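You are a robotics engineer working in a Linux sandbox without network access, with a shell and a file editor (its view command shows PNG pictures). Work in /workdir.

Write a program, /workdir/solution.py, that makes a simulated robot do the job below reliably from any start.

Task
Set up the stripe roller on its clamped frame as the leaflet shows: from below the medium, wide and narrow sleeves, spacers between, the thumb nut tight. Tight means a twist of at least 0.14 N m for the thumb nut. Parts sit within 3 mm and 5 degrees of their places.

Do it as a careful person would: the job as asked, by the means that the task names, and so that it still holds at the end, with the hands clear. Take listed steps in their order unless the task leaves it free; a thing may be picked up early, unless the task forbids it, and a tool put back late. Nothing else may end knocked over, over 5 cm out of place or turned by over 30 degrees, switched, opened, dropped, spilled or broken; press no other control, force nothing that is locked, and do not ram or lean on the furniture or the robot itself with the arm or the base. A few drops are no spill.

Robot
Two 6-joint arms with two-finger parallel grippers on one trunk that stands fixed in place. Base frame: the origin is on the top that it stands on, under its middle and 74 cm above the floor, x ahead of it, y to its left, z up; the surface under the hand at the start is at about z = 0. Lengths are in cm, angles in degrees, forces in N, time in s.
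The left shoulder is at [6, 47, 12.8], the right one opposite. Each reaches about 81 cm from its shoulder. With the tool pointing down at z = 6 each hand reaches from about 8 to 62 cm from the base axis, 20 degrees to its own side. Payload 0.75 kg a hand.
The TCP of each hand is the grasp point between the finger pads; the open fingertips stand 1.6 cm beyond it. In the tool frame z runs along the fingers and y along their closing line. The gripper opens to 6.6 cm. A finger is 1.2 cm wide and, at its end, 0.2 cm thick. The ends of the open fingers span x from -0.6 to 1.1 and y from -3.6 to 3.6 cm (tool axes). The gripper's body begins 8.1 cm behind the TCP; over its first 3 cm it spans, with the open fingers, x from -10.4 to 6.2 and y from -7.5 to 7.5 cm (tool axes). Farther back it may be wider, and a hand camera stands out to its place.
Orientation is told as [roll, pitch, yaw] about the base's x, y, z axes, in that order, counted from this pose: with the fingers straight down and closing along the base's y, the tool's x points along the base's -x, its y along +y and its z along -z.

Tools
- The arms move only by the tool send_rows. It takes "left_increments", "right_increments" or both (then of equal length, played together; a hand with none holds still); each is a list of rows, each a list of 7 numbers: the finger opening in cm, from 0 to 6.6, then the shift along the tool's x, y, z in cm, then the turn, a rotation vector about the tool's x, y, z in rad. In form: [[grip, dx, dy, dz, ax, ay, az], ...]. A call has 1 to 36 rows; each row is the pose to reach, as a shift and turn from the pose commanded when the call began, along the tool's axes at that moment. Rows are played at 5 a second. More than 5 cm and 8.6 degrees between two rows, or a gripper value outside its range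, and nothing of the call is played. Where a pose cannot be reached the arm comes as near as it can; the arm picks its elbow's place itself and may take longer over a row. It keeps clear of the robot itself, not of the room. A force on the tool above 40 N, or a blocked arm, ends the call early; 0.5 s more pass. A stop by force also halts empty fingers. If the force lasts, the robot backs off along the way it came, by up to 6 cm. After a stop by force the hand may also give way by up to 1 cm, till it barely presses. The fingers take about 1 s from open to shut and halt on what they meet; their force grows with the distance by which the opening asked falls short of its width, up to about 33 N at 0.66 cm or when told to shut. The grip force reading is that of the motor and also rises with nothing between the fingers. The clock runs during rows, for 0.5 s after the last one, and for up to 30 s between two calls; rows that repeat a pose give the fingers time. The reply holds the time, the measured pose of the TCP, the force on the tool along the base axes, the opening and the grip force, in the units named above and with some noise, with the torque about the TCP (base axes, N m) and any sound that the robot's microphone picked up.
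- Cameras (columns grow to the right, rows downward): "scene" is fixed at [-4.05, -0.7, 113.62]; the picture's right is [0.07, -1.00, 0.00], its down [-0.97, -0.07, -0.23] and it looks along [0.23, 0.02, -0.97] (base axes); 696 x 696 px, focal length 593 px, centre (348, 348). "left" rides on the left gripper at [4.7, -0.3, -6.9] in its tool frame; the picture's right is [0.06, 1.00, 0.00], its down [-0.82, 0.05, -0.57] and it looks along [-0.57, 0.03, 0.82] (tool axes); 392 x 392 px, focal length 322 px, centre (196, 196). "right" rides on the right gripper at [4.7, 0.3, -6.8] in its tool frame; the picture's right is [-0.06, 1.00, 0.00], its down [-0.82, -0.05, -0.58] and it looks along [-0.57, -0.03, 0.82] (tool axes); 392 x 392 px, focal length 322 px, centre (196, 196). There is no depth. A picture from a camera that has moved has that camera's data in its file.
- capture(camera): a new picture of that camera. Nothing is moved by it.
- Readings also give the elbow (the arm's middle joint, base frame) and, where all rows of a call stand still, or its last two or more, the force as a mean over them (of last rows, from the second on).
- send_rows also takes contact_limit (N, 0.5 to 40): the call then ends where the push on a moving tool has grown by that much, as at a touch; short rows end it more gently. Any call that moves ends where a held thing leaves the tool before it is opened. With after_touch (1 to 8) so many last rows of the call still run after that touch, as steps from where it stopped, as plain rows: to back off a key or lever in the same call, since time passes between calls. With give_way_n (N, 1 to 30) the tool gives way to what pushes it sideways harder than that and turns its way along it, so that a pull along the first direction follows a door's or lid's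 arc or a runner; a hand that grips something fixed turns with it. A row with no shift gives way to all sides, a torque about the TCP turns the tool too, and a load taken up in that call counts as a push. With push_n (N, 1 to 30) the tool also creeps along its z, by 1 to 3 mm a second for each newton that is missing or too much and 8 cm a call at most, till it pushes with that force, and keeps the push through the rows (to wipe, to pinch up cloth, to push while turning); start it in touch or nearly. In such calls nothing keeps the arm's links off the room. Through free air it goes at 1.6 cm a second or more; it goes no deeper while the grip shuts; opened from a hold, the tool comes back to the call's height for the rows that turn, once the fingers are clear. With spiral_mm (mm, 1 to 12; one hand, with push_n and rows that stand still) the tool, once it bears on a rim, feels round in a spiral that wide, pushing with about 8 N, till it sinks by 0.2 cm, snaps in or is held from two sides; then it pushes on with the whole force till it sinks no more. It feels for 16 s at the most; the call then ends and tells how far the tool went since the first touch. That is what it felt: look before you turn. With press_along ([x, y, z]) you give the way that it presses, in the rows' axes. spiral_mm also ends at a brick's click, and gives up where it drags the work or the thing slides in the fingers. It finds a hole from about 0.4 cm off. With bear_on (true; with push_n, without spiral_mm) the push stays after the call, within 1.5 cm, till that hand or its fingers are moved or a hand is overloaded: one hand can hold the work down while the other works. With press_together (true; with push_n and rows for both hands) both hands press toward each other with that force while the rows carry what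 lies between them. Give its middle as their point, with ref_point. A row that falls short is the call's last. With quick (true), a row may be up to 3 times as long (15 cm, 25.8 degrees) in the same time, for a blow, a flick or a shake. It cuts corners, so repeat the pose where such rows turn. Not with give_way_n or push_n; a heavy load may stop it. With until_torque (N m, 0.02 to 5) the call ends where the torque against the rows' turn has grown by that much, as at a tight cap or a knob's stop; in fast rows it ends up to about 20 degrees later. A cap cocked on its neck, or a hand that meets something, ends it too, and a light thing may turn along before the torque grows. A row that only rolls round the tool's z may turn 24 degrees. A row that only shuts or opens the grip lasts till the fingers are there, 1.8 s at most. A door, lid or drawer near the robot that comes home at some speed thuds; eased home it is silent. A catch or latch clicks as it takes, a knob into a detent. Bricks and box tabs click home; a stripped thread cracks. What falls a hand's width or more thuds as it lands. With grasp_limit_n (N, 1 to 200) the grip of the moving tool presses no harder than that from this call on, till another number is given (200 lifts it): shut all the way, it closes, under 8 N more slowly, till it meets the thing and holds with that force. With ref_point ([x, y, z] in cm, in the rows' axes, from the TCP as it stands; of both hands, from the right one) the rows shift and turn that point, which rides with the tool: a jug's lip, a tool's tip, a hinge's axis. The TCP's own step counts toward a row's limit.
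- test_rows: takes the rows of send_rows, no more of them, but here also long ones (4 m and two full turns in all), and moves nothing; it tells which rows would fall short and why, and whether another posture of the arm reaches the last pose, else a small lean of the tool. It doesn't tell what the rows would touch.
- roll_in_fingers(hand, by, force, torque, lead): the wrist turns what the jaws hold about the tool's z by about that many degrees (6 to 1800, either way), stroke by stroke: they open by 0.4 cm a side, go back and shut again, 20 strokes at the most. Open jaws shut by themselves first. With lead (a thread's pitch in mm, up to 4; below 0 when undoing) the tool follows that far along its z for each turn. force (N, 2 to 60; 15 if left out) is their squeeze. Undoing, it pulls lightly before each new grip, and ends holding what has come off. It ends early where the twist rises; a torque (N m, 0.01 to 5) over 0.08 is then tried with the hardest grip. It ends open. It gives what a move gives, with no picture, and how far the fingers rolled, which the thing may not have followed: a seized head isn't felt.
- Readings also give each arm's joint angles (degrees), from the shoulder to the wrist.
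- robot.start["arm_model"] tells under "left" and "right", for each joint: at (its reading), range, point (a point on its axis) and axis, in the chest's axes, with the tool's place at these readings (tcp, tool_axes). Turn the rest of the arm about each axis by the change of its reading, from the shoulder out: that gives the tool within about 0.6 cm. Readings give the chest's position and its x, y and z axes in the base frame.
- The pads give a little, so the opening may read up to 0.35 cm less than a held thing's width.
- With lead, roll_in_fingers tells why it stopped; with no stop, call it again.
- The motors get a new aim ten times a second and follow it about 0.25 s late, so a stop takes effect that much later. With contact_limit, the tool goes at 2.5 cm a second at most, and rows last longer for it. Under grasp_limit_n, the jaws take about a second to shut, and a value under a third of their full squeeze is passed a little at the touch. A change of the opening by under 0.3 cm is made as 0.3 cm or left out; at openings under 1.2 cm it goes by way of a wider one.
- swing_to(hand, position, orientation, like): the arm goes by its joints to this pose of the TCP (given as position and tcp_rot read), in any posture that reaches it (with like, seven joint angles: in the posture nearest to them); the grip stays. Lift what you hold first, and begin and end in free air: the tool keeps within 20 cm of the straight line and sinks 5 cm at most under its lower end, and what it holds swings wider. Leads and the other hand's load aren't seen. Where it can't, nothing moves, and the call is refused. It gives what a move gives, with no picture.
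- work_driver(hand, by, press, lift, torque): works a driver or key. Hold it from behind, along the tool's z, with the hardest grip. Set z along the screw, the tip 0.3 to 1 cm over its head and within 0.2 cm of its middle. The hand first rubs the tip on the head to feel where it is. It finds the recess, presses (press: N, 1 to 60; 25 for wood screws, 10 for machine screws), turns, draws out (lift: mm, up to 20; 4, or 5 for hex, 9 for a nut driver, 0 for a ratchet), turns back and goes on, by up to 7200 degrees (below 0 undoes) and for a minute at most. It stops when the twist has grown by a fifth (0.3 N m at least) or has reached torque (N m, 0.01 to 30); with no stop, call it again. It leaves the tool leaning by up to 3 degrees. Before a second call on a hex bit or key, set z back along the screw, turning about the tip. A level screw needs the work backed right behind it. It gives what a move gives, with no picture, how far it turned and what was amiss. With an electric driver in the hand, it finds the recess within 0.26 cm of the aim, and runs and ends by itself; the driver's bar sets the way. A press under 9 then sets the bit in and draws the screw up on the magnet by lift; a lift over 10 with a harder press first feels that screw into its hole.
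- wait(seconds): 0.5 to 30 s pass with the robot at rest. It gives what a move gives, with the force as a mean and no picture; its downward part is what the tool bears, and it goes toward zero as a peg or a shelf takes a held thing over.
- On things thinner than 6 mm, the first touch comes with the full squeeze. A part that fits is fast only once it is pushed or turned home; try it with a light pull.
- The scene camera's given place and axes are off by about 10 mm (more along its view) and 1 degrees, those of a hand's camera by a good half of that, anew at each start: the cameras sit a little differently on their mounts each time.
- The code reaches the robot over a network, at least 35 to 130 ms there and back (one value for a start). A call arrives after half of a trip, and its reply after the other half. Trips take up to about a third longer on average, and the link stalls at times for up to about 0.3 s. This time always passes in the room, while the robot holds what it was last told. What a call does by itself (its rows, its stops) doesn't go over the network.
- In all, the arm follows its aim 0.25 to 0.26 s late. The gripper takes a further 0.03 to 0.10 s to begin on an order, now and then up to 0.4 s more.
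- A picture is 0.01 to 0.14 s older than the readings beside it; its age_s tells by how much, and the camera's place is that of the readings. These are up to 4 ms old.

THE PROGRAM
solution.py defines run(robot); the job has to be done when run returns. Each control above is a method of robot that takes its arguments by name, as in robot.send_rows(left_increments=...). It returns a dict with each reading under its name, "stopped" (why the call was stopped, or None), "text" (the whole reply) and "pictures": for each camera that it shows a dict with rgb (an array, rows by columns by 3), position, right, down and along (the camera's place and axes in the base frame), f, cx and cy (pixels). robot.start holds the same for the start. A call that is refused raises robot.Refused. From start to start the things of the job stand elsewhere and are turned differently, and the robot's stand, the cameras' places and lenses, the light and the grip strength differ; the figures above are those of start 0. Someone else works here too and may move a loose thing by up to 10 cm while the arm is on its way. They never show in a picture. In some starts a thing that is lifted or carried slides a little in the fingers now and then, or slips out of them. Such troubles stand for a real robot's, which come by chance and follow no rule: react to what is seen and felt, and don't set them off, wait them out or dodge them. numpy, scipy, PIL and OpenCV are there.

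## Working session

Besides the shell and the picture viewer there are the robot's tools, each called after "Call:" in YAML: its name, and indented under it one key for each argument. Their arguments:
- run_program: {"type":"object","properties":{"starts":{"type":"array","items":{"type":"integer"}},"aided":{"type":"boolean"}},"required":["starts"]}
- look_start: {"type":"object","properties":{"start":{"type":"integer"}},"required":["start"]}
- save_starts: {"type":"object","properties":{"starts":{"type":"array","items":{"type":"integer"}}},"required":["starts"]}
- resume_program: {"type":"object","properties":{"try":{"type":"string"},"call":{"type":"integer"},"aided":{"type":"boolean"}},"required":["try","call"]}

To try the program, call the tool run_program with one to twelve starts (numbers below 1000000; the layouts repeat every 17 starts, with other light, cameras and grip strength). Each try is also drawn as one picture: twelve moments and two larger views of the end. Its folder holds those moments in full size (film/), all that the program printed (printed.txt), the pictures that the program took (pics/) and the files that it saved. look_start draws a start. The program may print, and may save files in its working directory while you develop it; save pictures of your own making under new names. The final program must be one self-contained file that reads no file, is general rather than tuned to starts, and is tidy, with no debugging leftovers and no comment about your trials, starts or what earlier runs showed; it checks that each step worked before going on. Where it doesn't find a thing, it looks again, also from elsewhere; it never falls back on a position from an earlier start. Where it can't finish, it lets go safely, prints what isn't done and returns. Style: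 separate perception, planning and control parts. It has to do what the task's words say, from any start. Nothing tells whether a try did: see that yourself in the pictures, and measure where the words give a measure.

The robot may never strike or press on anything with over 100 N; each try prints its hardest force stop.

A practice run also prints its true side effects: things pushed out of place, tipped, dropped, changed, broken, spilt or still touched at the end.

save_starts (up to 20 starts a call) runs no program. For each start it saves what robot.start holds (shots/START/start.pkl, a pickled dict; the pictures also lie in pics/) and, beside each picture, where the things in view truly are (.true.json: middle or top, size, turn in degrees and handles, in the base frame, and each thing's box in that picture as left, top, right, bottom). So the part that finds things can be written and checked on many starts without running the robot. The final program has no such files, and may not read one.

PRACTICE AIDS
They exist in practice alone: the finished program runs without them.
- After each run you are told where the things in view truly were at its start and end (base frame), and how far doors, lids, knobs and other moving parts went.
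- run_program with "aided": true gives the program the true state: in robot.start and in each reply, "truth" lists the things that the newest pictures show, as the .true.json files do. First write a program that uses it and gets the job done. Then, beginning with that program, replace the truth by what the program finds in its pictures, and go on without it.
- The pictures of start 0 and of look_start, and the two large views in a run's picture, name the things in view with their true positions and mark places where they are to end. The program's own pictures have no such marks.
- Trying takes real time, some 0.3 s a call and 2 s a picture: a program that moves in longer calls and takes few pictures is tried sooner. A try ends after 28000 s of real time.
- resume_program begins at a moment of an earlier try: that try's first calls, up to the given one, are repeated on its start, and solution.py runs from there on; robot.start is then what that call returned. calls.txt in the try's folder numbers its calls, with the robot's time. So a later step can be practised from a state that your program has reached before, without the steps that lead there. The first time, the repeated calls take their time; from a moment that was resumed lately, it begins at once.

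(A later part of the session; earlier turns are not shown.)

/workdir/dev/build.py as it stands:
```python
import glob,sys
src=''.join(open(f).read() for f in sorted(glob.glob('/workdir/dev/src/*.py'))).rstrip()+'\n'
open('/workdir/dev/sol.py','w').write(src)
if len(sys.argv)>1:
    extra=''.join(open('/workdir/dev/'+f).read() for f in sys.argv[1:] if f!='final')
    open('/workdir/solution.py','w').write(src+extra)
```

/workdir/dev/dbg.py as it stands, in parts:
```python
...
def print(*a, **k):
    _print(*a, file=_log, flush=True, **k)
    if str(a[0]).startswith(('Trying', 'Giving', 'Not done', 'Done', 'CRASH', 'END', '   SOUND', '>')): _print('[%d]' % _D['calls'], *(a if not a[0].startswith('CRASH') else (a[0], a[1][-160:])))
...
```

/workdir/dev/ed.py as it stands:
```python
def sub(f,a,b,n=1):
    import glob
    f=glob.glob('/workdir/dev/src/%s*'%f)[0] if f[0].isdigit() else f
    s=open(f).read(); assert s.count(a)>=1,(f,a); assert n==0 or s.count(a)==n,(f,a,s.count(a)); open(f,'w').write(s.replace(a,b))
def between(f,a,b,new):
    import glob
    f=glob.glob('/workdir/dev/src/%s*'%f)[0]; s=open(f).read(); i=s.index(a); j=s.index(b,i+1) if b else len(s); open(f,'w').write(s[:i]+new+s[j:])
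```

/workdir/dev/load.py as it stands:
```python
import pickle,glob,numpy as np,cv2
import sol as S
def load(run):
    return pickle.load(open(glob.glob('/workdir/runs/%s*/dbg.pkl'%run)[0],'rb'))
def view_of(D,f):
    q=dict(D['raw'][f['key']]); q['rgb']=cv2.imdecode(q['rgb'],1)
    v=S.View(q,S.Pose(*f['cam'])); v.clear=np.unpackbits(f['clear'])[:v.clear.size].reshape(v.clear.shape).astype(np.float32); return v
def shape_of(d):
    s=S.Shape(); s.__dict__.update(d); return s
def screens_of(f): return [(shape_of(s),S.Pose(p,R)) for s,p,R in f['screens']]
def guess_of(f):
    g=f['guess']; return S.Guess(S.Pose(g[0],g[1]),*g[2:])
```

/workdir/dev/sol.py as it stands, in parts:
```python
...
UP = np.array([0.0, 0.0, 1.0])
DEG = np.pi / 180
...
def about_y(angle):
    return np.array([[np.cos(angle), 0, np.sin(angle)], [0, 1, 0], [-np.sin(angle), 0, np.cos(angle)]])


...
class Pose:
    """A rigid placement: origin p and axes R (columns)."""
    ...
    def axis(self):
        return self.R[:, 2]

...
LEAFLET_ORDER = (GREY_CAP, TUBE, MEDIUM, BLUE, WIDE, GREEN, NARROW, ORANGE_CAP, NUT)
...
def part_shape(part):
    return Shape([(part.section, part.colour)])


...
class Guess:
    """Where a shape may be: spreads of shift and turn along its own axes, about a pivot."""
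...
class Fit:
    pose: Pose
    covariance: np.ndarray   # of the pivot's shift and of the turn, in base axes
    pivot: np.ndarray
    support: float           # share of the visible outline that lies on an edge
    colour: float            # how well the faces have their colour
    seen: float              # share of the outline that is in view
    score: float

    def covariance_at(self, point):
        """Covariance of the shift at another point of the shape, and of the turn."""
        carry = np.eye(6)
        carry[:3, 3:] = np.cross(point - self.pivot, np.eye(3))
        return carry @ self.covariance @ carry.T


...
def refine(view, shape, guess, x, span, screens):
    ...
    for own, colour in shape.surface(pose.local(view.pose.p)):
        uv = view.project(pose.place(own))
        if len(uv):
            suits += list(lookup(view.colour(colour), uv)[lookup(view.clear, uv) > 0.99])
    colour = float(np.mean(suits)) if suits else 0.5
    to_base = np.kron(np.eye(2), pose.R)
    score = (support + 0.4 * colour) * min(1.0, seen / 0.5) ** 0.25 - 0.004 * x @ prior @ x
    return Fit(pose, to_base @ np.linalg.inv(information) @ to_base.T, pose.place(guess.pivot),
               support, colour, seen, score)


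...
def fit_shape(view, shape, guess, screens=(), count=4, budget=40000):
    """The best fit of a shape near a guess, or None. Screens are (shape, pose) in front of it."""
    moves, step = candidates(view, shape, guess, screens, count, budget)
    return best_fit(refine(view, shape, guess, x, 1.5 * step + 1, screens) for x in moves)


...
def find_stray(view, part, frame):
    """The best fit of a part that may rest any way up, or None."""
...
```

View /workdir/dev/s.png

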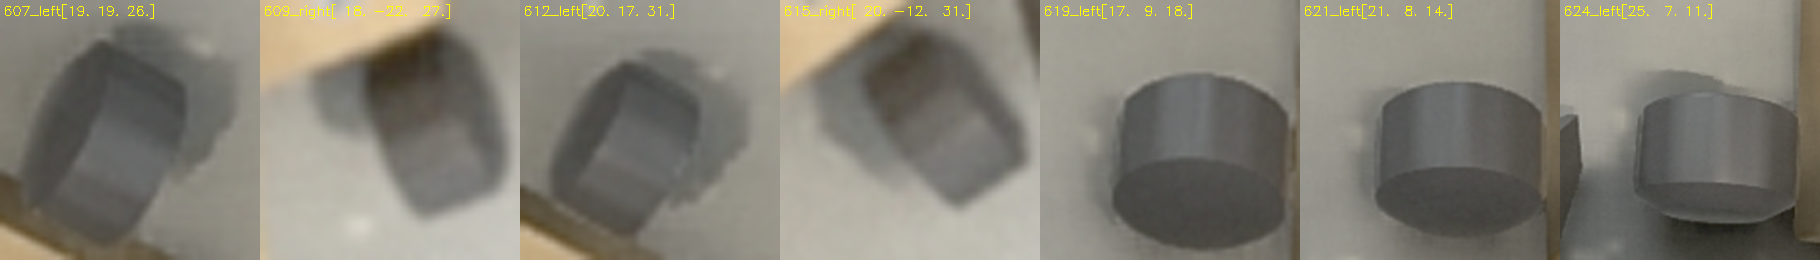

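```bash
cd /workdir/dev; cat > e.py <<'EOF'
from ed import *
sub('30','''    seen: float              # share of the outline that is in view
    score: float
''','''    seen: float              # share of the outline that is in view
    length: float            # of that outline, in steps of about 3 px
    score: float
''')
sub('30','support, colour, seen, score)','support, colour, seen, weight.sum(), score)')
EOF
python3 e.py; python3 build.py; cat > t16.py <<'EOF'
from load import *
from sol import *
import sys,os
np.set_printoptions(precision=2,suppress=True,linewidth=200)
def waist(part): return part.section[part.section[:,0]>part.radius-0.05,1].mean()
for run in sorted(glob.glob('/workdir/runs/03[45]_*')):
    D=pickle.load(open(run+'/dbg.pkl','rb')); out=[]
    L=[]
    for f in D['fits']:
        if f['who']=='sight_part' and f['fit'] and np.max(f['guess'][2])>1:
            sec,col=f['shape']['bodies'][0]
            if col in('grey','orange'): L.append((f,[p for p in LEAFLET_ORDER if p.colour==col][0],Pose(*f['fit'][:2])))
    for f in D['strays'] or []:
        if f['who']=='find_stray' and 'cap' in f['part']:
            p=[p for p in LEAFLET_ORDER if p.name==f['part']][0]; r=find_stray(view_of(D,f),p,Pose(*f['frame']))
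            if r and r.support>0.6: L.append((f,p,r.pose))
    for f,p,pose in L:
        v=view_of(D,f); w=waist(p)*UP
        a,b=[fit_shape(v,part_shape(p),Guess(q,0.25,2*DEG,pivot=w),budget=4000) for q in (pose,pose@Pose(2*w,about_y(np.pi)))]
        if a and b: print(os.path.basename(run),f['key'],f['who'][:6],p.name[:6],'ax %.2f'%pose.axis[2],'s %.2f %.2f len %.0f %.0f ev %.0f %.0f'%(a.support,b.support,a.length,b.length,a.length*(a.support-.5),b.length*(b.support-.5)),'%.2f'%((b.length*(b.support-.5)-a.length*(a.support-.5))/min(a.length,b.length)))
EOF
python3 t16.py
```

```text
034_start37 056_left sight_ grey e ax 1.00 s 0.63 0.58 len 131 99 ev 18 8 -0.09
034_start37 398_right sight_ orange ax 1.00 s 0.94 0.66 len 108 150 ev 47 23 -0.22
034_start37 029_right find_s grey e ax 1.00 s 0.71 0.65 len 62 49 ev 13 7 -0.11
034_start91 017_left sight_ grey e ax 1.00 s 0.72 0.64 len 140 105 ev 31 15 -0.16
034_start91 357_right sight_ orange ax 1.00 s 0.91 0.63 len 112 155 ev 46 20 -0.24
035_start22 017_left sight_ grey e ax 1.00 s 0.69 0.61 len 138 105 ev 27 12 -0.14
035_start22 334_left sight_ orange ax 1.00 s 0.93 0.63 len 109 157 ev 47 21 -0.24
035_start22 358_right sight_ orange ax 1.00 s 0.92 0.64 len 121 166 ev 51 24 -0.23
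035_start22 355_left find_s orange ax 1.00 s 0.88 0.63 len 67 90 ev 25 12 -0.20
035_start29 017_left sight_ grey e ax 1.00 s 0.60 0.53 len 144 111 ev 15 4 -0.10
035_start29 038_right sight_ grey e ax -0.10 s 0.15 0.15 len 136 121 ev -47 -42 0.05
035_start29 035_right find_s grey e ax 0.01 s 0.69 0.64 len 81 72 ev 15 10 -0.07
035_start29 056_right find_s grey e ax 0.04 s 0.72 0.69 len 39 29 ev 9 5 -0.11
035_start29 076_right find_s grey e ax -0.78 s 0.79 0.49 len 48 70 ev 14 -1 -0.30
035_start29 097_right find_s grey e ax -0.79 s 0.71 0.52 len 83 90 ev 18 2 -0.19
035_start29 106_right find_s grey e ax -0.78 s 0.69 0.51 len 82 90 ev 16 1 -0.18
035_start29 115_right find_s grey e ax -0.79 s 0.72 0.55 len 80 90 ev 18 4 -0.17
035_start30 017_left sight_ grey e ax 1.00 s 0.67 0.62 len 139 109 ev 23 13 -0.09
035_start30 351_right sight_ orange ax 1.00 s 0.79 0.55 len 116 160 ev 33 8 -0.22
035_start31 017_left sight_ grey e ax 1.00 s 0.69 0.59 len 148 113 ev 28 11 -0.15
035_start31 350_right sight_ orange ax 1.00 s 0.91 0.62 len 114 161 ev 47 19 -0.25
035_start32 017_left sight_ grey e ax 1.00 s 0.56 0.54 len 142 104 ev 8 4 -0.04
035_start32 054_right sight_ grey e ax 1.00 s 0.62 0.63 len 156 113 ev 18 15 -0.03
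035_start32 384_right sight_ orange ax 1.00 s 0.89 0.63 len 113 158 ev 43 20 -0.21
035_start33 017_left sight_ grey e ax 1.00 s 0.76 0.73 len 147 106 ev 39 24 -0.14
035_start33 326_left sight_ orange ax 1.00 s 0.94 0.65 len 112 157 ev 49 23 -0.24
035_start34 017_right sight_ grey e ax 1.00 s 0.64 0.57 len 144 107 ev 20 8 -0.11
035_start34 324_right sight_ orange ax 1.00 s 0.94 0.65 len 113 158 ev 50 23 -0.24
035_start34 348_right sight_ orange ax 1.00 s 0.86 0.88 len 105 144 ev 38 55 0.16
035_start34 412_left sight_ orange ax 0.97 s 0.44 0.39 len 91 121 ev -5 -14 -0.09
035_start34 425_left sight_ orange ax 0.97 s 0.48 0.44 len 92 121 ev -1 -8 -0.07
035_start34 438_right sight_ orange ax 0.97 s 0.43 0.35 len 100 133 ev -7 -20 -0.13
035_start34 452_left sight_ orange ax 0.97 s 0.51 0.41 len 89 123 ev 1 -11 -0.13
035_start34 345_right find_s orange ax 1.00 s 0.86 0.84 len 65 87 ev 23 29 0.09
035_start35 018_left sight_ grey e ax 1.00 s 0.62 0.56 len 137 107 ev 17 7 -0.10
035_start35 372_left sight_ orange ax 1.00 s 0.94 0.66 len 108 156 ev 47 25 -0.20
035_start36 017_left sight_ grey e ax 1.00 s 0.67 0.56 len 117 73 ev 20 4 -0.21
035_start36 369_right sight_ orange ax 1.00 s 0.89 0.63 len 106 150 ev 42 19 -0.21
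035_start38 017_right sight_ grey e ax 1.00 s 0.54 0.54 len 159 115 ev 7 5 -0.02
035_start38 340_right sight_ orange ax 1.00 s 0.92 0.64 len 116 162 ev 49 23 -0.22
035_start46 017_left sight_ grey e ax 1.00 s 0.75 0.62 len 135 103 ev 34 12 -0.21
035_start46 384_right sight_ orange ax 1.00 s 0.84 0.58 len 107 149 ev 36 12 -0.22
035_start46 404_right sight_ orange ax 1.00 s 0.80 0.57 len 106 137 ev 32 9 -0.22
035_start46 427_right sight_ orange ax 1.00 s 0.84 0.85 len 103 144 ev 35 50 0.15
035_start46 401_right find_s orange ax 1.00 s 0.81 0.56 len 67 90 ev 21 5 -0.24
035_start46 424_right find_s orange ax 1.00 s 0.82 0.75 len 65 88 ev 21 22 0.02
035_start57 017_left sight_ grey e ax 1.00 s 0.81 0.71 len 135 101 ev 42 21 -0.20
035_start57 039_left sight_ grey e ax 1.00 s 0.83 0.72 len 123 94 ev 40 20 -0.21
035_start57 369_right sight_ orange ax 1.00 s 0.92 0.62 len 108 152 ev 45 19 -0.25
035_start57 036_left find_s grey e ax 1.00 s 0.80 0.78 len 87 64 ev 26 18 -0.13
```

```bash
cd /workdir/dev; ls; wc -l src/*; cat src/10_geometry* src/20_things*
```

```text
__pycache__
a.txt
b.txt
base0.py
build.py
cal1.py
cal2.py
cal3.py
cal4.py
cal5.py
cams0.pkl
col.py
crop.py
dbg.py
dims.py
e.py
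ed.py
ex1.py
ex2.py
ex3.py
fit0.py
fit1.py
fm.py
fs.py
leaf.png
lf.py
lg
lint.py
load.py
m0.png
m1.png
m1.py
m2.py
m3.py
m4.py
m5.py
m6.py
mont.py
mounts.pkl
n1.py
n2.py
r1.py
r2.py
r3.py
resume.py
rw.py
s.png
s1.png
sc.py
sheet.py
sol.py
src
src_024
src_029
src_035
st.py
sv.py
sw.py
sw2.py
sw3.py
t1.py
t10.py
t11.py
t12.py
t13.py
t14.py
t15.py
t16.py
t2.py
t3.py
t4.py
t5.py
t6.py
t7.py
t8.py
t9.py
viz.py
zoom.py
   117 src/10_geometry.py
   124 src/20_things.py
   430 src/30_vision.py
   215 src/40_survey.py
   535 src/50_planning.py
   233 src/60_arm.py
   602 src/70_job.py
  2256 total
"""Set up the stripe roller on its clamped frame.

The scene camera finds the parts. One hand picks each of them, guided by its own
camera, and threads it on while the other hand's camera watches from the side.
Lengths are in cm and angles in radians, unless a name says otherwise.
"""
from contextlib import suppress
from dataclasses import dataclass, field, replace
from functools import cached_property, lru_cache
from itertools import combinations, product

import cv2
import numpy as np
from scipy.spatial.transform import Rotation

# ======================================================================== geometry

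UP = np.array([0.0, 0.0, 1.0])
DEG = np.pi / 180
FINGERS_DOWN = np.diag([-1.0, 1.0, -1.0])


def unit(v):
    return v / np.maximum(np.linalg.norm(v, axis=-1, keepdims=True), 1e-12)


def turn(rotvec):
    return Rotation.from_rotvec(rotvec).as_matrix()


def turn_vector(matrix):
    return Rotation.from_matrix(matrix).as_rotvec()


def turn_onto(a, b):
    """The smallest rotation that takes direction a to direction b."""
    normal = np.cross(a, b)
    return turn(unit(normal) * np.arctan2(np.linalg.norm(normal), a @ b))


def angle_between(a, b):
    return float(np.arctan2(np.linalg.norm(np.cross(a, b)), a @ b))


def about_y(angle):
    return np.array([[np.cos(angle), 0, np.sin(angle)], [0, 1, 0], [-np.sin(angle), 0, np.cos(angle)]])


def about_z(angle):
    return np.array([[np.cos(angle), -np.sin(angle), 0], [np.sin(angle), np.cos(angle), 0], [0, 0, 1]])


def heading(azimuth):
    return np.array([np.cos(azimuth), np.sin(azimuth), 0.0])


def tool_axes(azimuth, tilt):
    """Fingers leaning from straight down towards the azimuth, closing level."""
    return about_z(azimuth) @ about_y(-tilt) @ FINGERS_DOWN


def box_corners(low, high):
    return np.array(list(product(*zip(low, high))), float)


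class Pose:
    """A rigid placement: origin p and axes R (columns)."""

    def __init__(self, p=(0, 0, 0), R=None):
        self.p = np.array(p, float)
        self.R = np.eye(3) if R is None else R

    @property
    def axis(self):
        return self.R[:, 2]

    def __matmul__(self, other):
        return Pose(self.place(other.p), self.R @ other.R)

    def inverse(self):
        return Pose(-self.p @ self.R, self.R.T)

    def place(self, points):
        return np.asarray(points, float) @ self.R.T + self.p

    def local(self, points):
        return (np.asarray(points, float) - self.p) @ self.R

    def shifted(self, shift):
        return Pose(self.p + shift, self.R)

    def turned(self, rotation, centre):
        return Pose(centre + rotation @ (self.p - centre), rotation @ self.R)

    def towards(self, other, share):
        spin = turn(share * turn_vector(other.R @ self.R.T))
        return Pose(self.p + share * (other.p - self.p), spin @ self.R)


def level_distance(a, b):
    return np.hypot(*(a.p - b.p)[:2])


def is_upright(pose):
    return pose.axis[2] == 1


def stands(pose):
    """Whether a pose is exactly one of standing on the table."""
    return is_upright(pose) and pose.p[2] == 0


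def upright(pose, height=0.0):
    """The pose set upright by a turn about the point at some height on its axis."""
    return pose.turned(turn_onto(pose.axis, UP), pose.place(height * UP))


# ======================================================================== the things

def chamfered(*corners):
    """Section of a turned body from (radius, height, chamfer) corners, anticlockwise."""
    points = np.array(corners, float)
    section = []
    for i, (r, h, cut) in enumerate(points):
        here = np.array([r, h])
        ends = (points[i - 1, :2], points[(i + 1) % len(points), :2])
        section += [here + cut * unit(end - here) for end in ends] if cut else [here]
    return np.array(section)


def ring(bore, radius, height, inner_cut, outer_cut):
    return chamfered((bore, 0, inner_cut), (radius, 0, outer_cut),
                     (radius, height, outer_cut), (bore, height, inner_cut))


@dataclass(frozen=True, eq=False)
class Part:
    """A turned part. Its origin is the middle of the face that is lowest on the roller."""
    name: str
    colour: str
    section: np.ndarray
    seat: float            # height of its origin on the finished roller
    entry: float           # height at which it meets what it has to fit
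    grip_width: float
    grip_height: float     # height of the fingertips' middle over its origin

    @property
    def radius(self):
        return self.section[:, 0].max()

    @property
    def height(self):
        return self.section[:, 1].max()

    @property
    def is_reversible(self):
        """Whether it looks the same either way up."""
        low, high = (self.section[self.section[:, 1] == level, 0].max() for level in (0, self.height))
        return abs(low - high) < 0.1

    @property
    def opening(self):
        return min(OPEN, self.grip_width + 2.2)

    @property
    def release(self):
        return min(OPEN, self.grip_width + 1.2)


WASHER_TOP, ROD_TIP, ROD_RADIUS = 4.27, 18.9, 0.3
FLANGE, BOSS, TUBE_LENGTH = 0.9, 1.2, 12.0
TUBE_FOOT = WASHER_TOP + FLANGE
TUBE_TOP = TUBE_FOOT + TUBE_LENGTH

CAP_SECTION = chamfered((0.34, 0, 0.13), (2.45, 0, 0.1), (2.45, FLANGE, 0.1), (1.15, FLANGE, 0),
                        (1.15, FLANGE + BOSS, 0.2), (0.34, FLANGE + BOSS, 0.13))
UPPER_CAP_SECTION = (CAP_SECTION * [1, -1] + [0, FLANGE + BOSS])[::-1]


def sleeve(name, height, seat):
    return Part(name, "yellow", ring(1.55, 2.75, height, 0.14, 0.17), seat, TUBE_TOP, 5.5,
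                max(0.7, height / 2 - 0.6))


def spacer(name, colour, height, seat):
    return Part(name, colour, ring(1.55, 2.05, height, 0.14, 0.08), seat, TUBE_TOP, 4.1,
                max(0.7, height / 2 - 0.4))


GREY_CAP = Part("grey end cap", "grey", CAP_SECTION, WASHER_TOP, ROD_TIP, 2.3, 1.55)
TUBE = Part("core tube", "white", ring(1.18, 1.5, TUBE_LENGTH, 0.11, 0.08),
            TUBE_FOOT, TUBE_FOOT + BOSS, 3.0, 8.6)
MEDIUM = sleeve("medium sleeve", 2.5, TUBE_FOOT)
BLUE = spacer("blue spacer", "blue", 2.4, MEDIUM.seat + MEDIUM.height)
WIDE = sleeve("wide sleeve", 4.2, BLUE.seat + BLUE.height)
GREEN = spacer("green spacer", "green", 1.4, WIDE.seat + WIDE.height)
NARROW = sleeve("narrow sleeve", 1.4, GREEN.seat + GREEN.height)
ORANGE_CAP = Part("orange end cap", "orange", UPPER_CAP_SECTION, TUBE_TOP - BOSS, ROD_TIP, 4.9, 1.5)
NUT = Part("thumb nut", "black", chamfered((0, 0, 0), (1.365, 0, 0), (1.325, 1.3, 0), (0, 1.3, 0)),
           TUBE_TOP + FLANGE, ROD_TIP, 2.7, 0.5)
LEAFLET_ORDER = (GREY_CAP, TUBE, MEDIUM, BLUE, WIDE, GREEN, NARROW, ORANGE_CAP, NUT)
SEATED = 0.6    # a part that misses its seat stands higher than that

# The frame: origin on the table under the rod, handle along -y. Boxes are (low, high).
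ROD_SECTION = chamfered((0, WASHER_TOP, 0), (ROD_RADIUS, WASHER_TOP, 0),
                        (ROD_RADIUS, ROD_TIP, 0.07), (0, ROD_TIP, 0))
WASHER_SECTION = ring(0, 0.9, 0.15, 0, 0) + [0, WASHER_TOP - 0.15]
BOARD = ((-4.5, -22.0, 0.0), (4.5, 4.0, 1.6))
POST = ((-3.0, -18.0, 1.6), (3.0, -14.5, 13.3))
HANDLE = ((-1.4, -21.4, 9.75), (1.4, -8.8, 12.55))
WIRES = (((-0.3, -5.3, 2.0), (0.3, -4.7, 11.45)), ((-0.3, -9.0, 10.85), (0.3, -4.7, 11.45)),
         ((-0.3, -5.0, 2.0), (0.3, 0.3, 2.9)))

# The leaflet is a tent: origin at the middle of its front foot, x towards its back.
LEAFLET_HALF_WIDTH, LEAFLET_DEPTH, LEAFLET_RIDGE = 21.0, 19.3, (14.5, 26.5)

# The robot: cylinders are (radius, low, high). The arms keep within ROOM in x and y.
TRUNK_FOOT, LINK_RADIUS = (5.2, 0, 7), 4.0
MAST, HEAD = np.array([[0.0, 0.0, 7.0], [-16.0, 0.0, 62.0]]), ((-17, -5.5, 65), (-8, 5.5, 73))
ARM_FOOT = ((10.8, 0, 2), (6.5, 2, 8), (5.5, 8, 17))
FOOT_KEEP_OUT = ((10.8, 0, 13), (9.5, 13, 18))
ROOM = np.array([[-30.0, -62.5], [63.0, 75.0]])

# The hand, in tool axes.
OPEN = 6.6
FINGERTIP = np.array([0.34, 0.0, 1.6])
HAND_BOXES = (((-2.5, -7.5, -11.3), (3.5, 7.5, -8.1)),        # rail
              ((3.5, -1.2, -11.3), (6.2, 1.2, -7.5)),         # camera
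              ((-10.4, -2.3, -14.5), (-3.0, 2.3, -10.0)),     # block on the far side
              ((-2.8, -2.8, -23.0), (2.8, 2.8, -11.3)))       # wrist


def finger_slice(side, width, back):
    """Near-inner, far-inner, far-outer and near-outer corner of a finger, `back` behind its tip."""
    near, far = 0.84 + 0.19 * back, -0.16 - 0.367 * back
    inner = width / 2 + 0.1 * back
    outer = width / 2 + 0.134 + min(0.47 * back, 2.0 + 0.04 * back)
    return np.array([[x, side * y, FINGERTIP[2] - back]
                     for x, y in ((near, inner), (far, inner), (far, outer), (near, outer))])
```

```bash
cd /workdir/dev; cat src/50_planning*
```

```text
# ======================================================================== planning: arm and room

class Trouble(Exception):
    """A step did not work out; the job may try it again."""


SETBACKS = (Trouble, ValueError, IndexError, cv2.error)     # the others come of pictures that show nothing to fit


def gap_to_walls(points):
    return min((points[..., :2] - ROOM[0]).min(), (ROOM[1] - points[..., :2]).min())


class Linkage:
    """One arm's links. Its angles are swing, lift, elbow bend, forearm roll, wrist pitch and spin."""

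    def __init__(self, model, chest):
        points = np.array([*model["point"], model["tcp"]]) + chest
        self.shoulder = points[1]
        self.upper, self.fore, self.hand = np.linalg.norm(np.diff(points[[1, 3, 5, 7]], axis=0), axis=1)
        self.inward = -np.sign(self.shoulder[1])

    def bearing(self, point):
        return np.arctan2(point[1] - self.shoulder[1], point[0] - self.shoulder[0])

    def wrist(self, tool):
        """Swing, level distance and rise from the shoulder to the wrist."""
        x, y, rise = tool.p - self.hand * tool.axis - self.shoulder
        return np.array([np.arctan2(y, x), np.hypot(x, y), rise])

    def with_wrist(self, swing, away, rise, axes):
        return Pose(self.shoulder + away * heading(swing) + rise * UP + self.hand * axes[:, 2], axes)

    def angles(self, tool):
        swing, away, rise = self.wrist(tool)
        a, b = self.upper, self.fore
        bend = np.arccos(np.clip((away ** 2 + rise ** 2 - a * a - b * b) / (2 * a * b), -1, 1))
        lift = np.arctan2(rise, away) + np.arctan2(b * np.sin(bend), a + b * np.cos(bend))
        w = (about_z(swing) @ about_y(np.pi / 2 - lift + bend)).T @ tool.R
        return np.array([swing, lift, bend, np.arctan2(w[1, 2], w[0, 2]),
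                         np.arccos(np.clip(w[2, 2], -1, 1)), np.arctan2(w[2, 1], -w[2, 0])])

    def chain(self, angles):
        """Each joint's axis and a point on it, and the tool's pose."""
        swing, lift, bend, roll, pitch, spin = angles
        upper = about_z(swing) @ about_y(np.pi / 2 - lift)
        fore = upper @ about_y(bend) @ about_z(roll)
        tool = fore @ about_y(pitch) @ about_z(spin)
        elbow = self.shoulder + self.upper * upper[:, 2]
        wrist = elbow + self.fore * fore[:, 2]
        return (np.array([UP, -upper[:, 1], upper[:, 1], fore[:, 2], fore[:, 1], tool[:, 2]]),
                np.array([self.shoulder, self.shoulder, elbow, wrist, wrist, wrist]),
                Pose(wrist + self.hand * tool[:, 2], tool))

    def pose(self, angles):
        return self.chain(angles)[2]

    def ease(self, tool):
        """How far a pose is from the arm's limits, in about cm; below zero it is out of reach."""
        swing, away, rise = self.wrist(tool)
        _, lift, _, roll, pitch, spin = self.angles(tool) / DEG
        elbow_corner = self.shoulder + self.upper * np.cos((lift + 11.3) * DEG) * heading(swing)
        swing *= self.inward / DEG
        degrees = min(swing + 50, 140 - swing, lift - 11, 130 - lift, 150 - abs(roll),
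                      pitch - 18, 121 - pitch, 165 - abs(spin))
        return min(self.upper + self.fore - 0.15 - np.hypot(away, rise), away - 12, degrees / 4,
                   gap_to_walls(elbow_corner) - 5.5)


def lattice(corners, step):
    """Points over a parallelogram, its sides included."""
    a, b = corners[1] - corners[0], corners[3] - corners[0]
    u, v = (np.linspace(0, 1, int(np.linalg.norm(side) / step) + 2) for side in (a, b))
    return (corners[0] + u[:, None, None] * a + v[:, None] * b).reshape(-1, 3)


def balls(points, radius=0.0):
    return np.column_stack([points, np.full(len(points), radius)])


def box_balls(pose, box, step):
    corners = box_corners(*box)
    faces = ([1, 3, 7, 5], [0, 1, 3, 2], [4, 5, 7, 6], [0, 1, 5, 4], [2, 3, 7, 6], [0, 2, 6, 4])
    return balls(pose.place(np.unique(np.vstack([lattice(corners[f], step) for f in faces]).round(2), axis=0)))


def cylinder_balls(pose, radius, low, high):
    rim = [radius * heading(a) for a in np.linspace(0, 2 * np.pi, max(12, int(4 * radius)), endpoint=False)]
    return balls(pose.place(np.vstack([rim + h * UP for h in np.linspace(low, high, int(high - low) + 2)])))


def rod_balls(start, end, radius):
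    return balls(np.linspace(start, end, int(2 * np.linalg.norm(end - start) / max(radius, 1)) + 2), radius)


def arm_balls(linkage, tool, width):
    _, (shoulder, _, elbow, wrist, *_), _ = linkage.chain(linkage.angles(tool))
    return np.vstack([box_balls(tool, box, 2.5) for box in (*HAND_BOXES, *finger_boxes(width))]
                     + [rod_balls(shoulder, elbow, 6), rod_balls(elbow, wrist, LINK_RADIUS)])


def rod_hull(start, end, radius):
    ball = radius * unit(np.vstack([box_corners([-1] * 3, [1] * 3), np.eye(3), -np.eye(3)]))
    return np.vstack([start + ball, end + ball])


def arm_hulls(linkage, tool, width):
    _, (shoulder, _, elbow, wrist, *_), _ = linkage.chain(linkage.angles(tool))
    links = ((shoulder, elbow, 3.5), (elbow, elbow, 7.0), (elbow, wrist, 3.5), (wrist, wrist, 5.0))
    return ([rod_hull(*link) for link in links] + [tool.place(box_corners(*box)) for box in HAND_BOXES]
            + finger_hulls(tool, width))


def stand_hulls(linkages):
    """The parts of the robot that do not move."""
    feet = [cylinder_hull(Pose(linkage.shoulder * [1, 1, 0]), *size) for linkage in linkages for size in ARM_FOOT]
    return feet + [cylinder_hull(Pose(), *TRUNK_FOOT), rod_hull(*MAST, 2.5), box_corners(*HEAD)]


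@lru_cache(maxsize=None)
def finger_boxes(width):
    cuts = (0, 0.8, 1.8, 3, 4.5, 6.5, 9.7)
    pieces = [np.vstack([finger_slice(side, width, back) for back in backs])
              for side in (-1, 1) for backs in zip(cuts, cuts[1:])]
    return np.array([[np.maximum(piece.min(0), -3.0 - 9 * UP - [0, 9, 0]), piece.max(0)] for piece in pieces])


def gap_to_boxes(points, radii, boxes):
    if not len(points):
        return np.inf
    out = np.maximum(boxes[:, 0] - points[:, None], points[:, None] - boxes[:, 1])
    return (np.linalg.norm(np.maximum(out, 0), axis=2) + np.minimum(out.max(2), 0) - radii[:, None]).min()


def gap_to_segment(things, start, end):
    rest, along = things[:, :3] - start, unit(end - start)
    rest -= np.clip(rest @ along, 0, np.linalg.norm(end - start))[:, None] * along
    return (np.linalg.norm(rest, axis=1) - things[:, 3]).min()


@dataclass
class Room:
    """What is known to stand on the table."""
    frame: Pose = None
    leaflet: Pose = None
    loose: dict = field(default_factory=dict)     # part: pose
    fitted: list = field(default_factory=list)

    def shift(self, by):
        """Move what only the scene camera has shown."""
        self.leaflet = self.leaflet and self.leaflet.shifted(by)
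        self.loose = {part: pose.shifted(by * [1, 1, 0]) for part, pose in self.loose.items()}

    @property
    def missing(self):
        return [part for part in LEAFLET_ORDER if part not in [*self.loose, *self.fitted]]

    def note_fitted(self, part):
        del self.loose[part]
        self.fitted.append(part)

    def is_at_rod(self, pose):
        return pose.p[2] > WASHER_TOP - 1 and level_distance(pose, self.frame) < 3

    def is_taken(self, part, pose):
        """Whether another part of the same colour is known to be at a place."""
        return any(other is not part and other.colour == part.colour and level_distance(there, pose) < 3.5
                   for other, there in self.loose.items())

    def hulls(self, boxes=(BOARD, POST, HANDLE)):
        """Corners of the things that hide or mimic loose parts in a picture."""
        hulls = [self.leaflet.place(leaflet_page())] if self.leaflet else []
        if self.frame:
            hulls += [self.frame.place(box_corners(*box)) for box in boxes]
            hulls += [part_hull(part, self.frame.shifted(part.seat * UP)) for part in self.fitted]
        return hulls

    def obstacles(self):
        """Balls (x, y, z, radius) over the surfaces of all things, by thing."""
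        things = {part: cylinder_balls(pose, part.radius, 0, part.height) for part, pose in self.loose.items()}
        things["trunk"] = np.vstack([rod_balls(*MAST, 3.0), cylinder_balls(Pose(), *TRUNK_FOOT)])
        if self.leaflet:
            page = leaflet_page()
            back = page + [[LEAFLET_DEPTH, 0, 0], [LEAFLET_DEPTH, 0, 0], [0, 0, 0], [0, 0, 0]]
            things["leaflet"] = balls(self.leaflet.place(np.vstack([lattice(page, 2), lattice(back, 3)])), 1.0)
        if self.frame:
            things["frame"] = np.vstack([box_balls(self.frame, box, 1.2) for box in (BOARD, POST, HANDLE, *WIRES)])
            things["roller"] = np.vstack(
                [rod_balls(self.frame.place(2 * UP), self.frame.place((ROD_TIP - ROD_RADIUS) * UP), ROD_RADIUS)]
                + [cylinder_balls(self.frame, part.radius, part.seat, part.seat + part.height) for part in self.fitted])
        return things


class Space:
    """How much room one arm has. The fingers and what they hold may touch the thing named `beside`."""

    def __init__(self, linkage, obstacles, width=OPEN, load=None, beside=None):
        foot = Pose(linkage.shoulder * [1, 1, 0])
        obstacles = dict(obstacles, foot=np.vstack([cylinder_balls(foot, *size) for size in FOOT_KEEP_OUT]))
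        self.linkage = linkage
        self.balls = np.vstack(list(obstacles.values()))
        self.is_beside = np.concatenate([np.full(len(b), name == beside) for name, b in obstacles.items()])
        self.is_foot = np.concatenate([np.full(len(b), name == "foot") for name, b in obstacles.items()])
        self.fingers = finger_boxes(round(width, 1))
        self.load = load
        self.body = np.array(HAND_BOXES)
        self.corners = np.vstack([box_corners(*box) for box in HAND_BOXES])

    def gap(self, tool):
        """Least gap to anything; that of the hand's body counts less, as its place is less sure."""
        points, radii = tool.local(self.balls[:, :3]), self.balls[:, 3]
        near = np.linalg.norm(points + 9 * UP, axis=1) < 19 + radii
        apart = near & ~self.is_beside
        corners = tool.place(self.corners)
        gaps = [gap_to_boxes(points[near], radii[near], self.body) - 0.4,
                gap_to_boxes(points[apart], radii[apart], self.fingers),
                corners[:, 2].min() - 0.4, gap_to_walls(corners)]
        if self.load:
            part, grip = self.load
            box = np.array([[[-part.radius, -part.radius, 0], [part.radius, part.radius, part.height]]])
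            gaps.append(gap_to_boxes(grip.local(points[apart]), radii[apart], box))
        _, (_, _, elbow, wrist, *_), _ = self.linkage.chain(self.linkage.angles(tool))
        return min(*gaps, gap_to_segment(self.balls[~self.is_foot], elbow, wrist) - LINK_RADIUS)

    def merit(self, tools):
        """How good some poses are, by their room and reach; None if one will not do."""
        ease = min(self.linkage.ease(tool) for tool in tools)
        gap = min(self.gap(tool) for tool in tools) if ease > 0 else -1
        if gap < 0:
            return None
        return -1.5 * max(0, 1.5 - gap) ** 2 - 0.1 * max(0, 3 - gap) - 0.08 * max(0, 3 - ease) ** 2


# ======================================================================== planning: ways and poses

STANDOFF = 10.0     # from where a hand first looks at what it is going to take
TILTS = {tilt: -0.0015 * (tilt - 28) ** 2 for tilt in (-40, -20, -12, 0, 12, 20, 28, 35, 42, 48, 60, 75, 90)}
LOOKOUTS = [np.array([x, y, 0.0]) for x, most in ((12, 27), (30, 45), (48, 45)) for y in range(-most, most + 1, 18)]


def steps_between(a, b, length, angle):
    return max(1, int(np.ceil(max(np.linalg.norm(b.p - a.p) / length,
                                  np.linalg.norm(turn_vector(b.R @ a.R.T)) / angle))))


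def line(a, b, length=2.0, angle=5 * DEG):
    count = steps_between(a, b, length, angle)
    return [a.towards(b, (k + 1) / count) for k in range(count)]


def arc(linkage, a, b):
    """Poses from a to b that swing round the shoulder."""
    start, end = linkage.wrist(a), linkage.wrist(b)
    first, last = Pose(start, about_z(-start[0]) @ a.R), Pose(end, about_z(-end[0]) @ b.R)

    def at(share):
        own = first.towards(last, share)
        return linkage.with_wrist(*own.p, about_z(own.p[0]) @ own.R)

    count = sum(steps_between(at(s), at(s + 0.25), 2.8, 6 * DEG) for s in np.arange(4) / 4)
    return [at((k + 1) / count) for k in range(count)]


def route(space, start, goal):
    """The best way from start to goal: straight; up, round the shoulder and down; or by a detour."""
    linkage = space.linkage

    def raised(tool, level, pull):
        swing, away, rise = linkage.wrist(tool)
        higher = rise + max(0, level - tool.p[2])
        most = np.sqrt(max((linkage.upper + linkage.fore - 1.5) ** 2 - higher ** 2, 0))
        away = min(away, most) if higher > rise else away
        return [linkage.with_wrist(swing, r, higher, tool.R) for r in (away, max(away - pull, min(away, 20)))]

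    def ways():
        yield line(start, goal)
        for pull, level in product((0, 10, 22), (0, 18, 24, 30, 36)):
            (a, b), (d, c) = raised(start, level, pull), raised(goal, level, pull)
            yield line(start, a) + line(a, b) + arc(linkage, b, c) + line(c, d) + line(d, goal)
        dice = np.random.default_rng(0)
        for count in range(300):
            if lowest < 12 + count / 2:
                return
            a, c = (backed(tool, dice.uniform(0, 8)).shifted(dice.uniform(0, 16) * dice.random() * UP)
                    for tool in (start, goal))
            direct = arc(linkage, a, c)
            b = direct[dice.integers(len(direct))].shifted([*dice.normal(0, 6, 2), dice.uniform(0, 10)])
            yield line(start, a) + arc(linkage, a, b) + arc(linkage, b, c) + line(c, goal)

    if space.gap(goal) < -0.8 or linkage.ease(goal) < -0.8:
        raise Trouble("the arm has no room where it has to go")
    ends = min(space.gap(start), space.gap(goal))
    least_ease = min(0, linkage.ease(start), linkage.ease(goal)) - 0.1
    best, lowest = None, np.inf
    for way in ways():
        cost = 0.15 * len(way)
        for tool in way:
            if cost >= lowest:
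                break
            gap = space.gap(tool)
            blocked = gap < min(ends, 0.3) - 0.3 or linkage.ease(tool) < least_ease
            cost += np.inf if blocked else max(0, 3 - gap) ** 2 + 20 * max(0, 1 - gap) ** 2
        if cost < lowest:
            best, lowest = way, cost
    if best is None:
        raise Trouble("there is no free way for the arm")
    return best


def parked(linkage):
    return linkage.with_wrist(0, 28, 32, tool_axes(0, 20 * DEG))


def grasp(part, pose, azimuth, tilt):
    """The tool's pose that pinches a part; both angles count as if it stood. The nut is taken on the wrist's axis."""
    axes = tool_axes(azimuth, tilt)
    tip = FINGERTIP * UP if part is NUT and abs(tilt) < 11 * DEG else FINGERTIP
    return pose @ Pose(part.grip_height * UP - axes @ tip, axes)


def backed(tool, distance):
    return tool.shifted(-distance * tool.axis)


def aimed(mount, point, azimuth, tilt, distance):
    """The tool's pose that has its camera look at a point from a distance."""
    axes = tool_axes(azimuth, tilt)
    return Pose(point - axes @ mount.place(distance * UP), axes)


def best_of(options, judge):
    """The (merit, choice) of the best among (bonus, option) pairs, or None.

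    The judge gives an option's (merit, choice), where merit is 0 at best, or None if it will not do.
    """
    best = None
    for bonus, option in sorted(options, key=lambda pair: -pair[0]):
        if best and best[0] >= bonus - 0.03:
            break
        verdict = judge(option)
        if verdict and verdict[0] is not None and (not best or verdict[0] + bonus > best[0]):
            best = verdict[0] + bonus, verdict[1]
    return best


def azimuths(linkage, point, most):
    """Directions for the hand at a point, with a bonus for those in line with the arm."""
    return [(-0.35 * aside ** 2, linkage.bearing(point) + aside) for aside in np.arange(-most, most + 1, 10) * DEG]


def squared_up(part, pose, linkages):
    """A found pose, made upright if it is nearly so. A part that looks the same either way up gets
    that end for its top which is higher or, if it lies, nearer to an arm."""
    middle = pose.place(part.height / 2 * UP)
    to_arm = min((linkage.shoulder - middle for linkage in linkages), key=np.linalg.norm)
    axis = -pose.axis if part.is_reversible and pose.axis @ (UP + 0.3 * unit(to_arm * [1, 1, 0])) < 0 else pose.axis
    if angle_between(axis, UP) > 8 * DEG:
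        return Pose(middle - part.height / 2 * axis, turn_onto(UP, axis))
    foot = middle - part.height / 2 * UP
    return Pose(foot * [1, 1, foot[2] > BOARD[1][2] / 2])


def plan_pick(linkage, obstacles, part, pose, tilt, shunned=()):
    """Merit and azimuth of the best way to take a part from a pose, or to put it there."""
    space = Space(linkage, obstacles, part.opening, beside=part)

    def judge(azimuth):
        tool = grasp(part, pose, azimuth, tilt)
        slant = abs(tool.R[2, 1])
        if tool.place(FINGERTIP)[2] - slant * part.opening / 2 < 0.3:
            return None
        merit = space.merit([backed(tool, d) for d in (0, 2, 5, STANDOFF)] + [tool.shifted(h * UP) for h in (3, 8)])
        return None if merit is None else (merit - 4 * slant, azimuth)

    def malus(azimuth):
        return sum(angle_between(heading(azimuth), heading(other)) < 25 * DEG for other in shunned)

    return best_of([(bonus - malus(azimuth), azimuth) for bonus, azimuth in azimuths(linkage, pose.p, 170)], judge)


def lowest_release(space, seat, tool_at):
    """The lowest height over its seat down to which the hand can follow a part along the rod."""
    for height in np.arange(seat, ROD_TIP, 0.5)[::-1]:
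        tool = tool_at(height)
        if space.linkage.ease(tool) < 0 or min(space.gap(tool), space.gap(backed(tool, 3))) < 0.6:
            return height + 0.5
    return seat


def plan_fitting(linkage, obstacles, part, frame, tilt):
    """Merit and azimuth of the best way to put a part on the rod."""
    space = Space(linkage, obstacles, part.release, beside="roller")

    def judge(azimuth):
        def tool_at(height):
            return grasp(part, Pose(frame.place(height * UP)), azimuth, tilt)

        merit = space.merit([tool_at(ROD_TIP + (0.5 if part is NUT else 1.5)), tool_at(part.entry)])
        if merit is None or part is NUT and linkage.ease(tool_at(ROD_TIP + 0.5)) < 1.9:
            return None
        fall = lowest_release(space, part.seat, tool_at) - part.seat
        return (merit - 0.2 * fall, azimuth) if fall <= max(0, part.entry - part.seat - 4) else None

    return best_of(azimuths(linkage, frame.p, 60), judge)


def plan_watch(linkage, mount, obstacles, point, other_azimuth=None, nearest=18, best_tilt=42 * DEG):
    """A pose from which a hand's camera sees a point from the side, if asked across another view."""
    space = Space(linkage, obstacles)
    screens = np.vstack([thing for name, thing in obstacles.items() if name not in ("roller", "other")])
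    screens = screens[np.linalg.norm((screens[:, :3] - point)[:, :2], axis=1) > 4]

    def judge(tool):
        merit = space.merit([tool])
        sight = gap_to_segment(screens, point, tool.place(mount.p))
        return None if merit is None else (merit - 0.3 * np.clip(3 - sight, 0, 3) ** 2, tool)

    options = [(bonus - 0.08 * distance - 3 * (tilt - best_tilt) ** 2
                + (0 if other_azimuth is None else 1.5 * abs(np.sin(azimuth - other_azimuth))),
                aimed(mount, point, azimuth, tilt, distance))
               for (bonus, azimuth), tilt, distance
               in product(azimuths(linkage, point, 50), np.array([-10, 10, 22, 32, 42, 50]) * DEG,
                          nearest + np.array([0, 3, 7]))]
    best = best_of(options, judge)
    if not best:
        raise Trouble("there is no place to watch the rod from")
    return best[1]


@dataclass
class Plan:
    """Which hand takes a part and how it stands at both ends; the second is the rod, or a place on the table."""
    side: str
    tilt: float
    pick_azimuth: float
    put_azimuth: float
    place: np.ndarray = None


def leans(sides, tilts, failed):
    """Hands and tilts, with each tilt's bonus and a malus for what plans that failed had."""
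    return [(bonus - sum(0.4 + 0.6 * (plan.tilt == tilt * DEG) for plan in failed if plan.side == side),
             (side, tilt * DEG)) for side in sides for tilt, bonus in tilts.items()]


def tilts_for(part):
    """Tilts in degrees for putting a part on the rod, with a bonus for the handiest.

    The wrist turns the nut, and has to be near upright for it.
    """
    if part is NUT:
        return {tilt: -0.5 * tilt for tilt in range(11)}
    return {tilt: bonus for tilt, bonus in TILTS.items() if -20 <= tilt <= 42}


def best_fitting(arms, room, part, failed):
    """Merit and plan of the best way to put a part on the rod, wherever it comes from."""
    others = {name: thing for name, thing in room.obstacles().items() if name is not part}

    def judge(option):
        side, tilt = option
        put = plan_fitting(arms[side].linkage, others, part, arms[side].frame, tilt)
        return put and (put[0], Plan(side, tilt, put[1], put[1]))

    best = best_of(leans(arms, tilts_for(part), failed), judge)
    if not best:
        raise Trouble(f"no hand can put the {part.name} on the rod")
    return best


def plan_part(arms, room, part, failed, choosy):
    """The plan that takes a part straight to the rod; None if there is none or, when choosy, no good one."""
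    obstacles = room.obstacles()
    others = {name: thing for name, thing in obstacles.items() if name is not part}

    def judge(option):
        side, tilt = option
        linkage = arms[side].linkage
        put = plan_fitting(linkage, others, part, arms[side].frame, tilt)
        pick = put and plan_pick(linkage, obstacles, part, room.loose[part], tilt, [plan.pick_azimuth for plan in failed])
        return pick and (pick[0] + put[0], Plan(side, tilt, pick[1], put[1]))

    best = best_of(leans(arms, tilts_for(part), failed), judge)
    ideal = choosy and part is NUT and best_fitting(arms, room, part, failed)
    return best[1] if best and not (ideal and best[0] < ideal[0] - 1.5) else None


def free_spots(obstacles):
    """Places on the table, with a bonus for the roomy ones."""
    things = np.vstack(list(obstacles.values()))
    spots = [np.array([x, y, 0.0]) for x, y in product(range(10, 46, 4), range(-28, 29, 4))]
    return [(0.2 * min(10, np.linalg.norm((things[:, :3] - spot)[:, :2], axis=1).min()) - 0.02 * abs(spot[1]), spot)
            for spot in spots]


def plan_setting_down(linkage, obstacles, part, holding):
    """Place and azimuth at which a hand can stand its part on the table; `holding` gives its pose for them."""
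    space = Space(linkage, obstacles, part.opening)

    def judge(option):
        tool = holding(*option)
        return space.merit([tool, tool.shifted(5 * UP), backed(tool, 7)]), option

    best = best_of([(roomy + bonus, (spot, azimuth)) for roomy, spot in free_spots(obstacles)
                    for bonus, azimuth in azimuths(linkage, spot, 30)[::3]], judge)
    if not best:
        raise Trouble(f"there is no place to set the {part.name} down")
    return best[1]


def plan_relay(arms, room, part, failed):
    """The plan that sets a part down where it can be taken to the rod from."""
    obstacles = room.obstacles()
    others = {name: thing for name, thing in obstacles.items() if name is not part}
    taker = best_fitting(arms, room, part, failed)[1]
    spots = free_spots(others)

    def judge(option):
        side, tilt = option
        linkage = arms[side].linkage
        pick = plan_pick(linkage, obstacles, part, room.loose[part], tilt, [plan.pick_azimuth for plan in failed])

        def judge_spot(spot):
            take = plan_pick(arms[taker.side].linkage, others, part, Pose(spot), taker.tilt)
            put = take and plan_pick(linkage, others, part, Pose(spot), tilt)
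            return put and (take[0] + put[0], Plan(side, tilt, pick[1], put[1], spot))

        best = pick and best_of(spots, judge_spot)
        return best and (pick[0] + best[0] - 2, best[1])

    best = best_of(leans(arms, TILTS, failed), judge)
    if not best:
        raise Trouble(f"no hand can take the {part.name} from where it is")
    return best[1]
```

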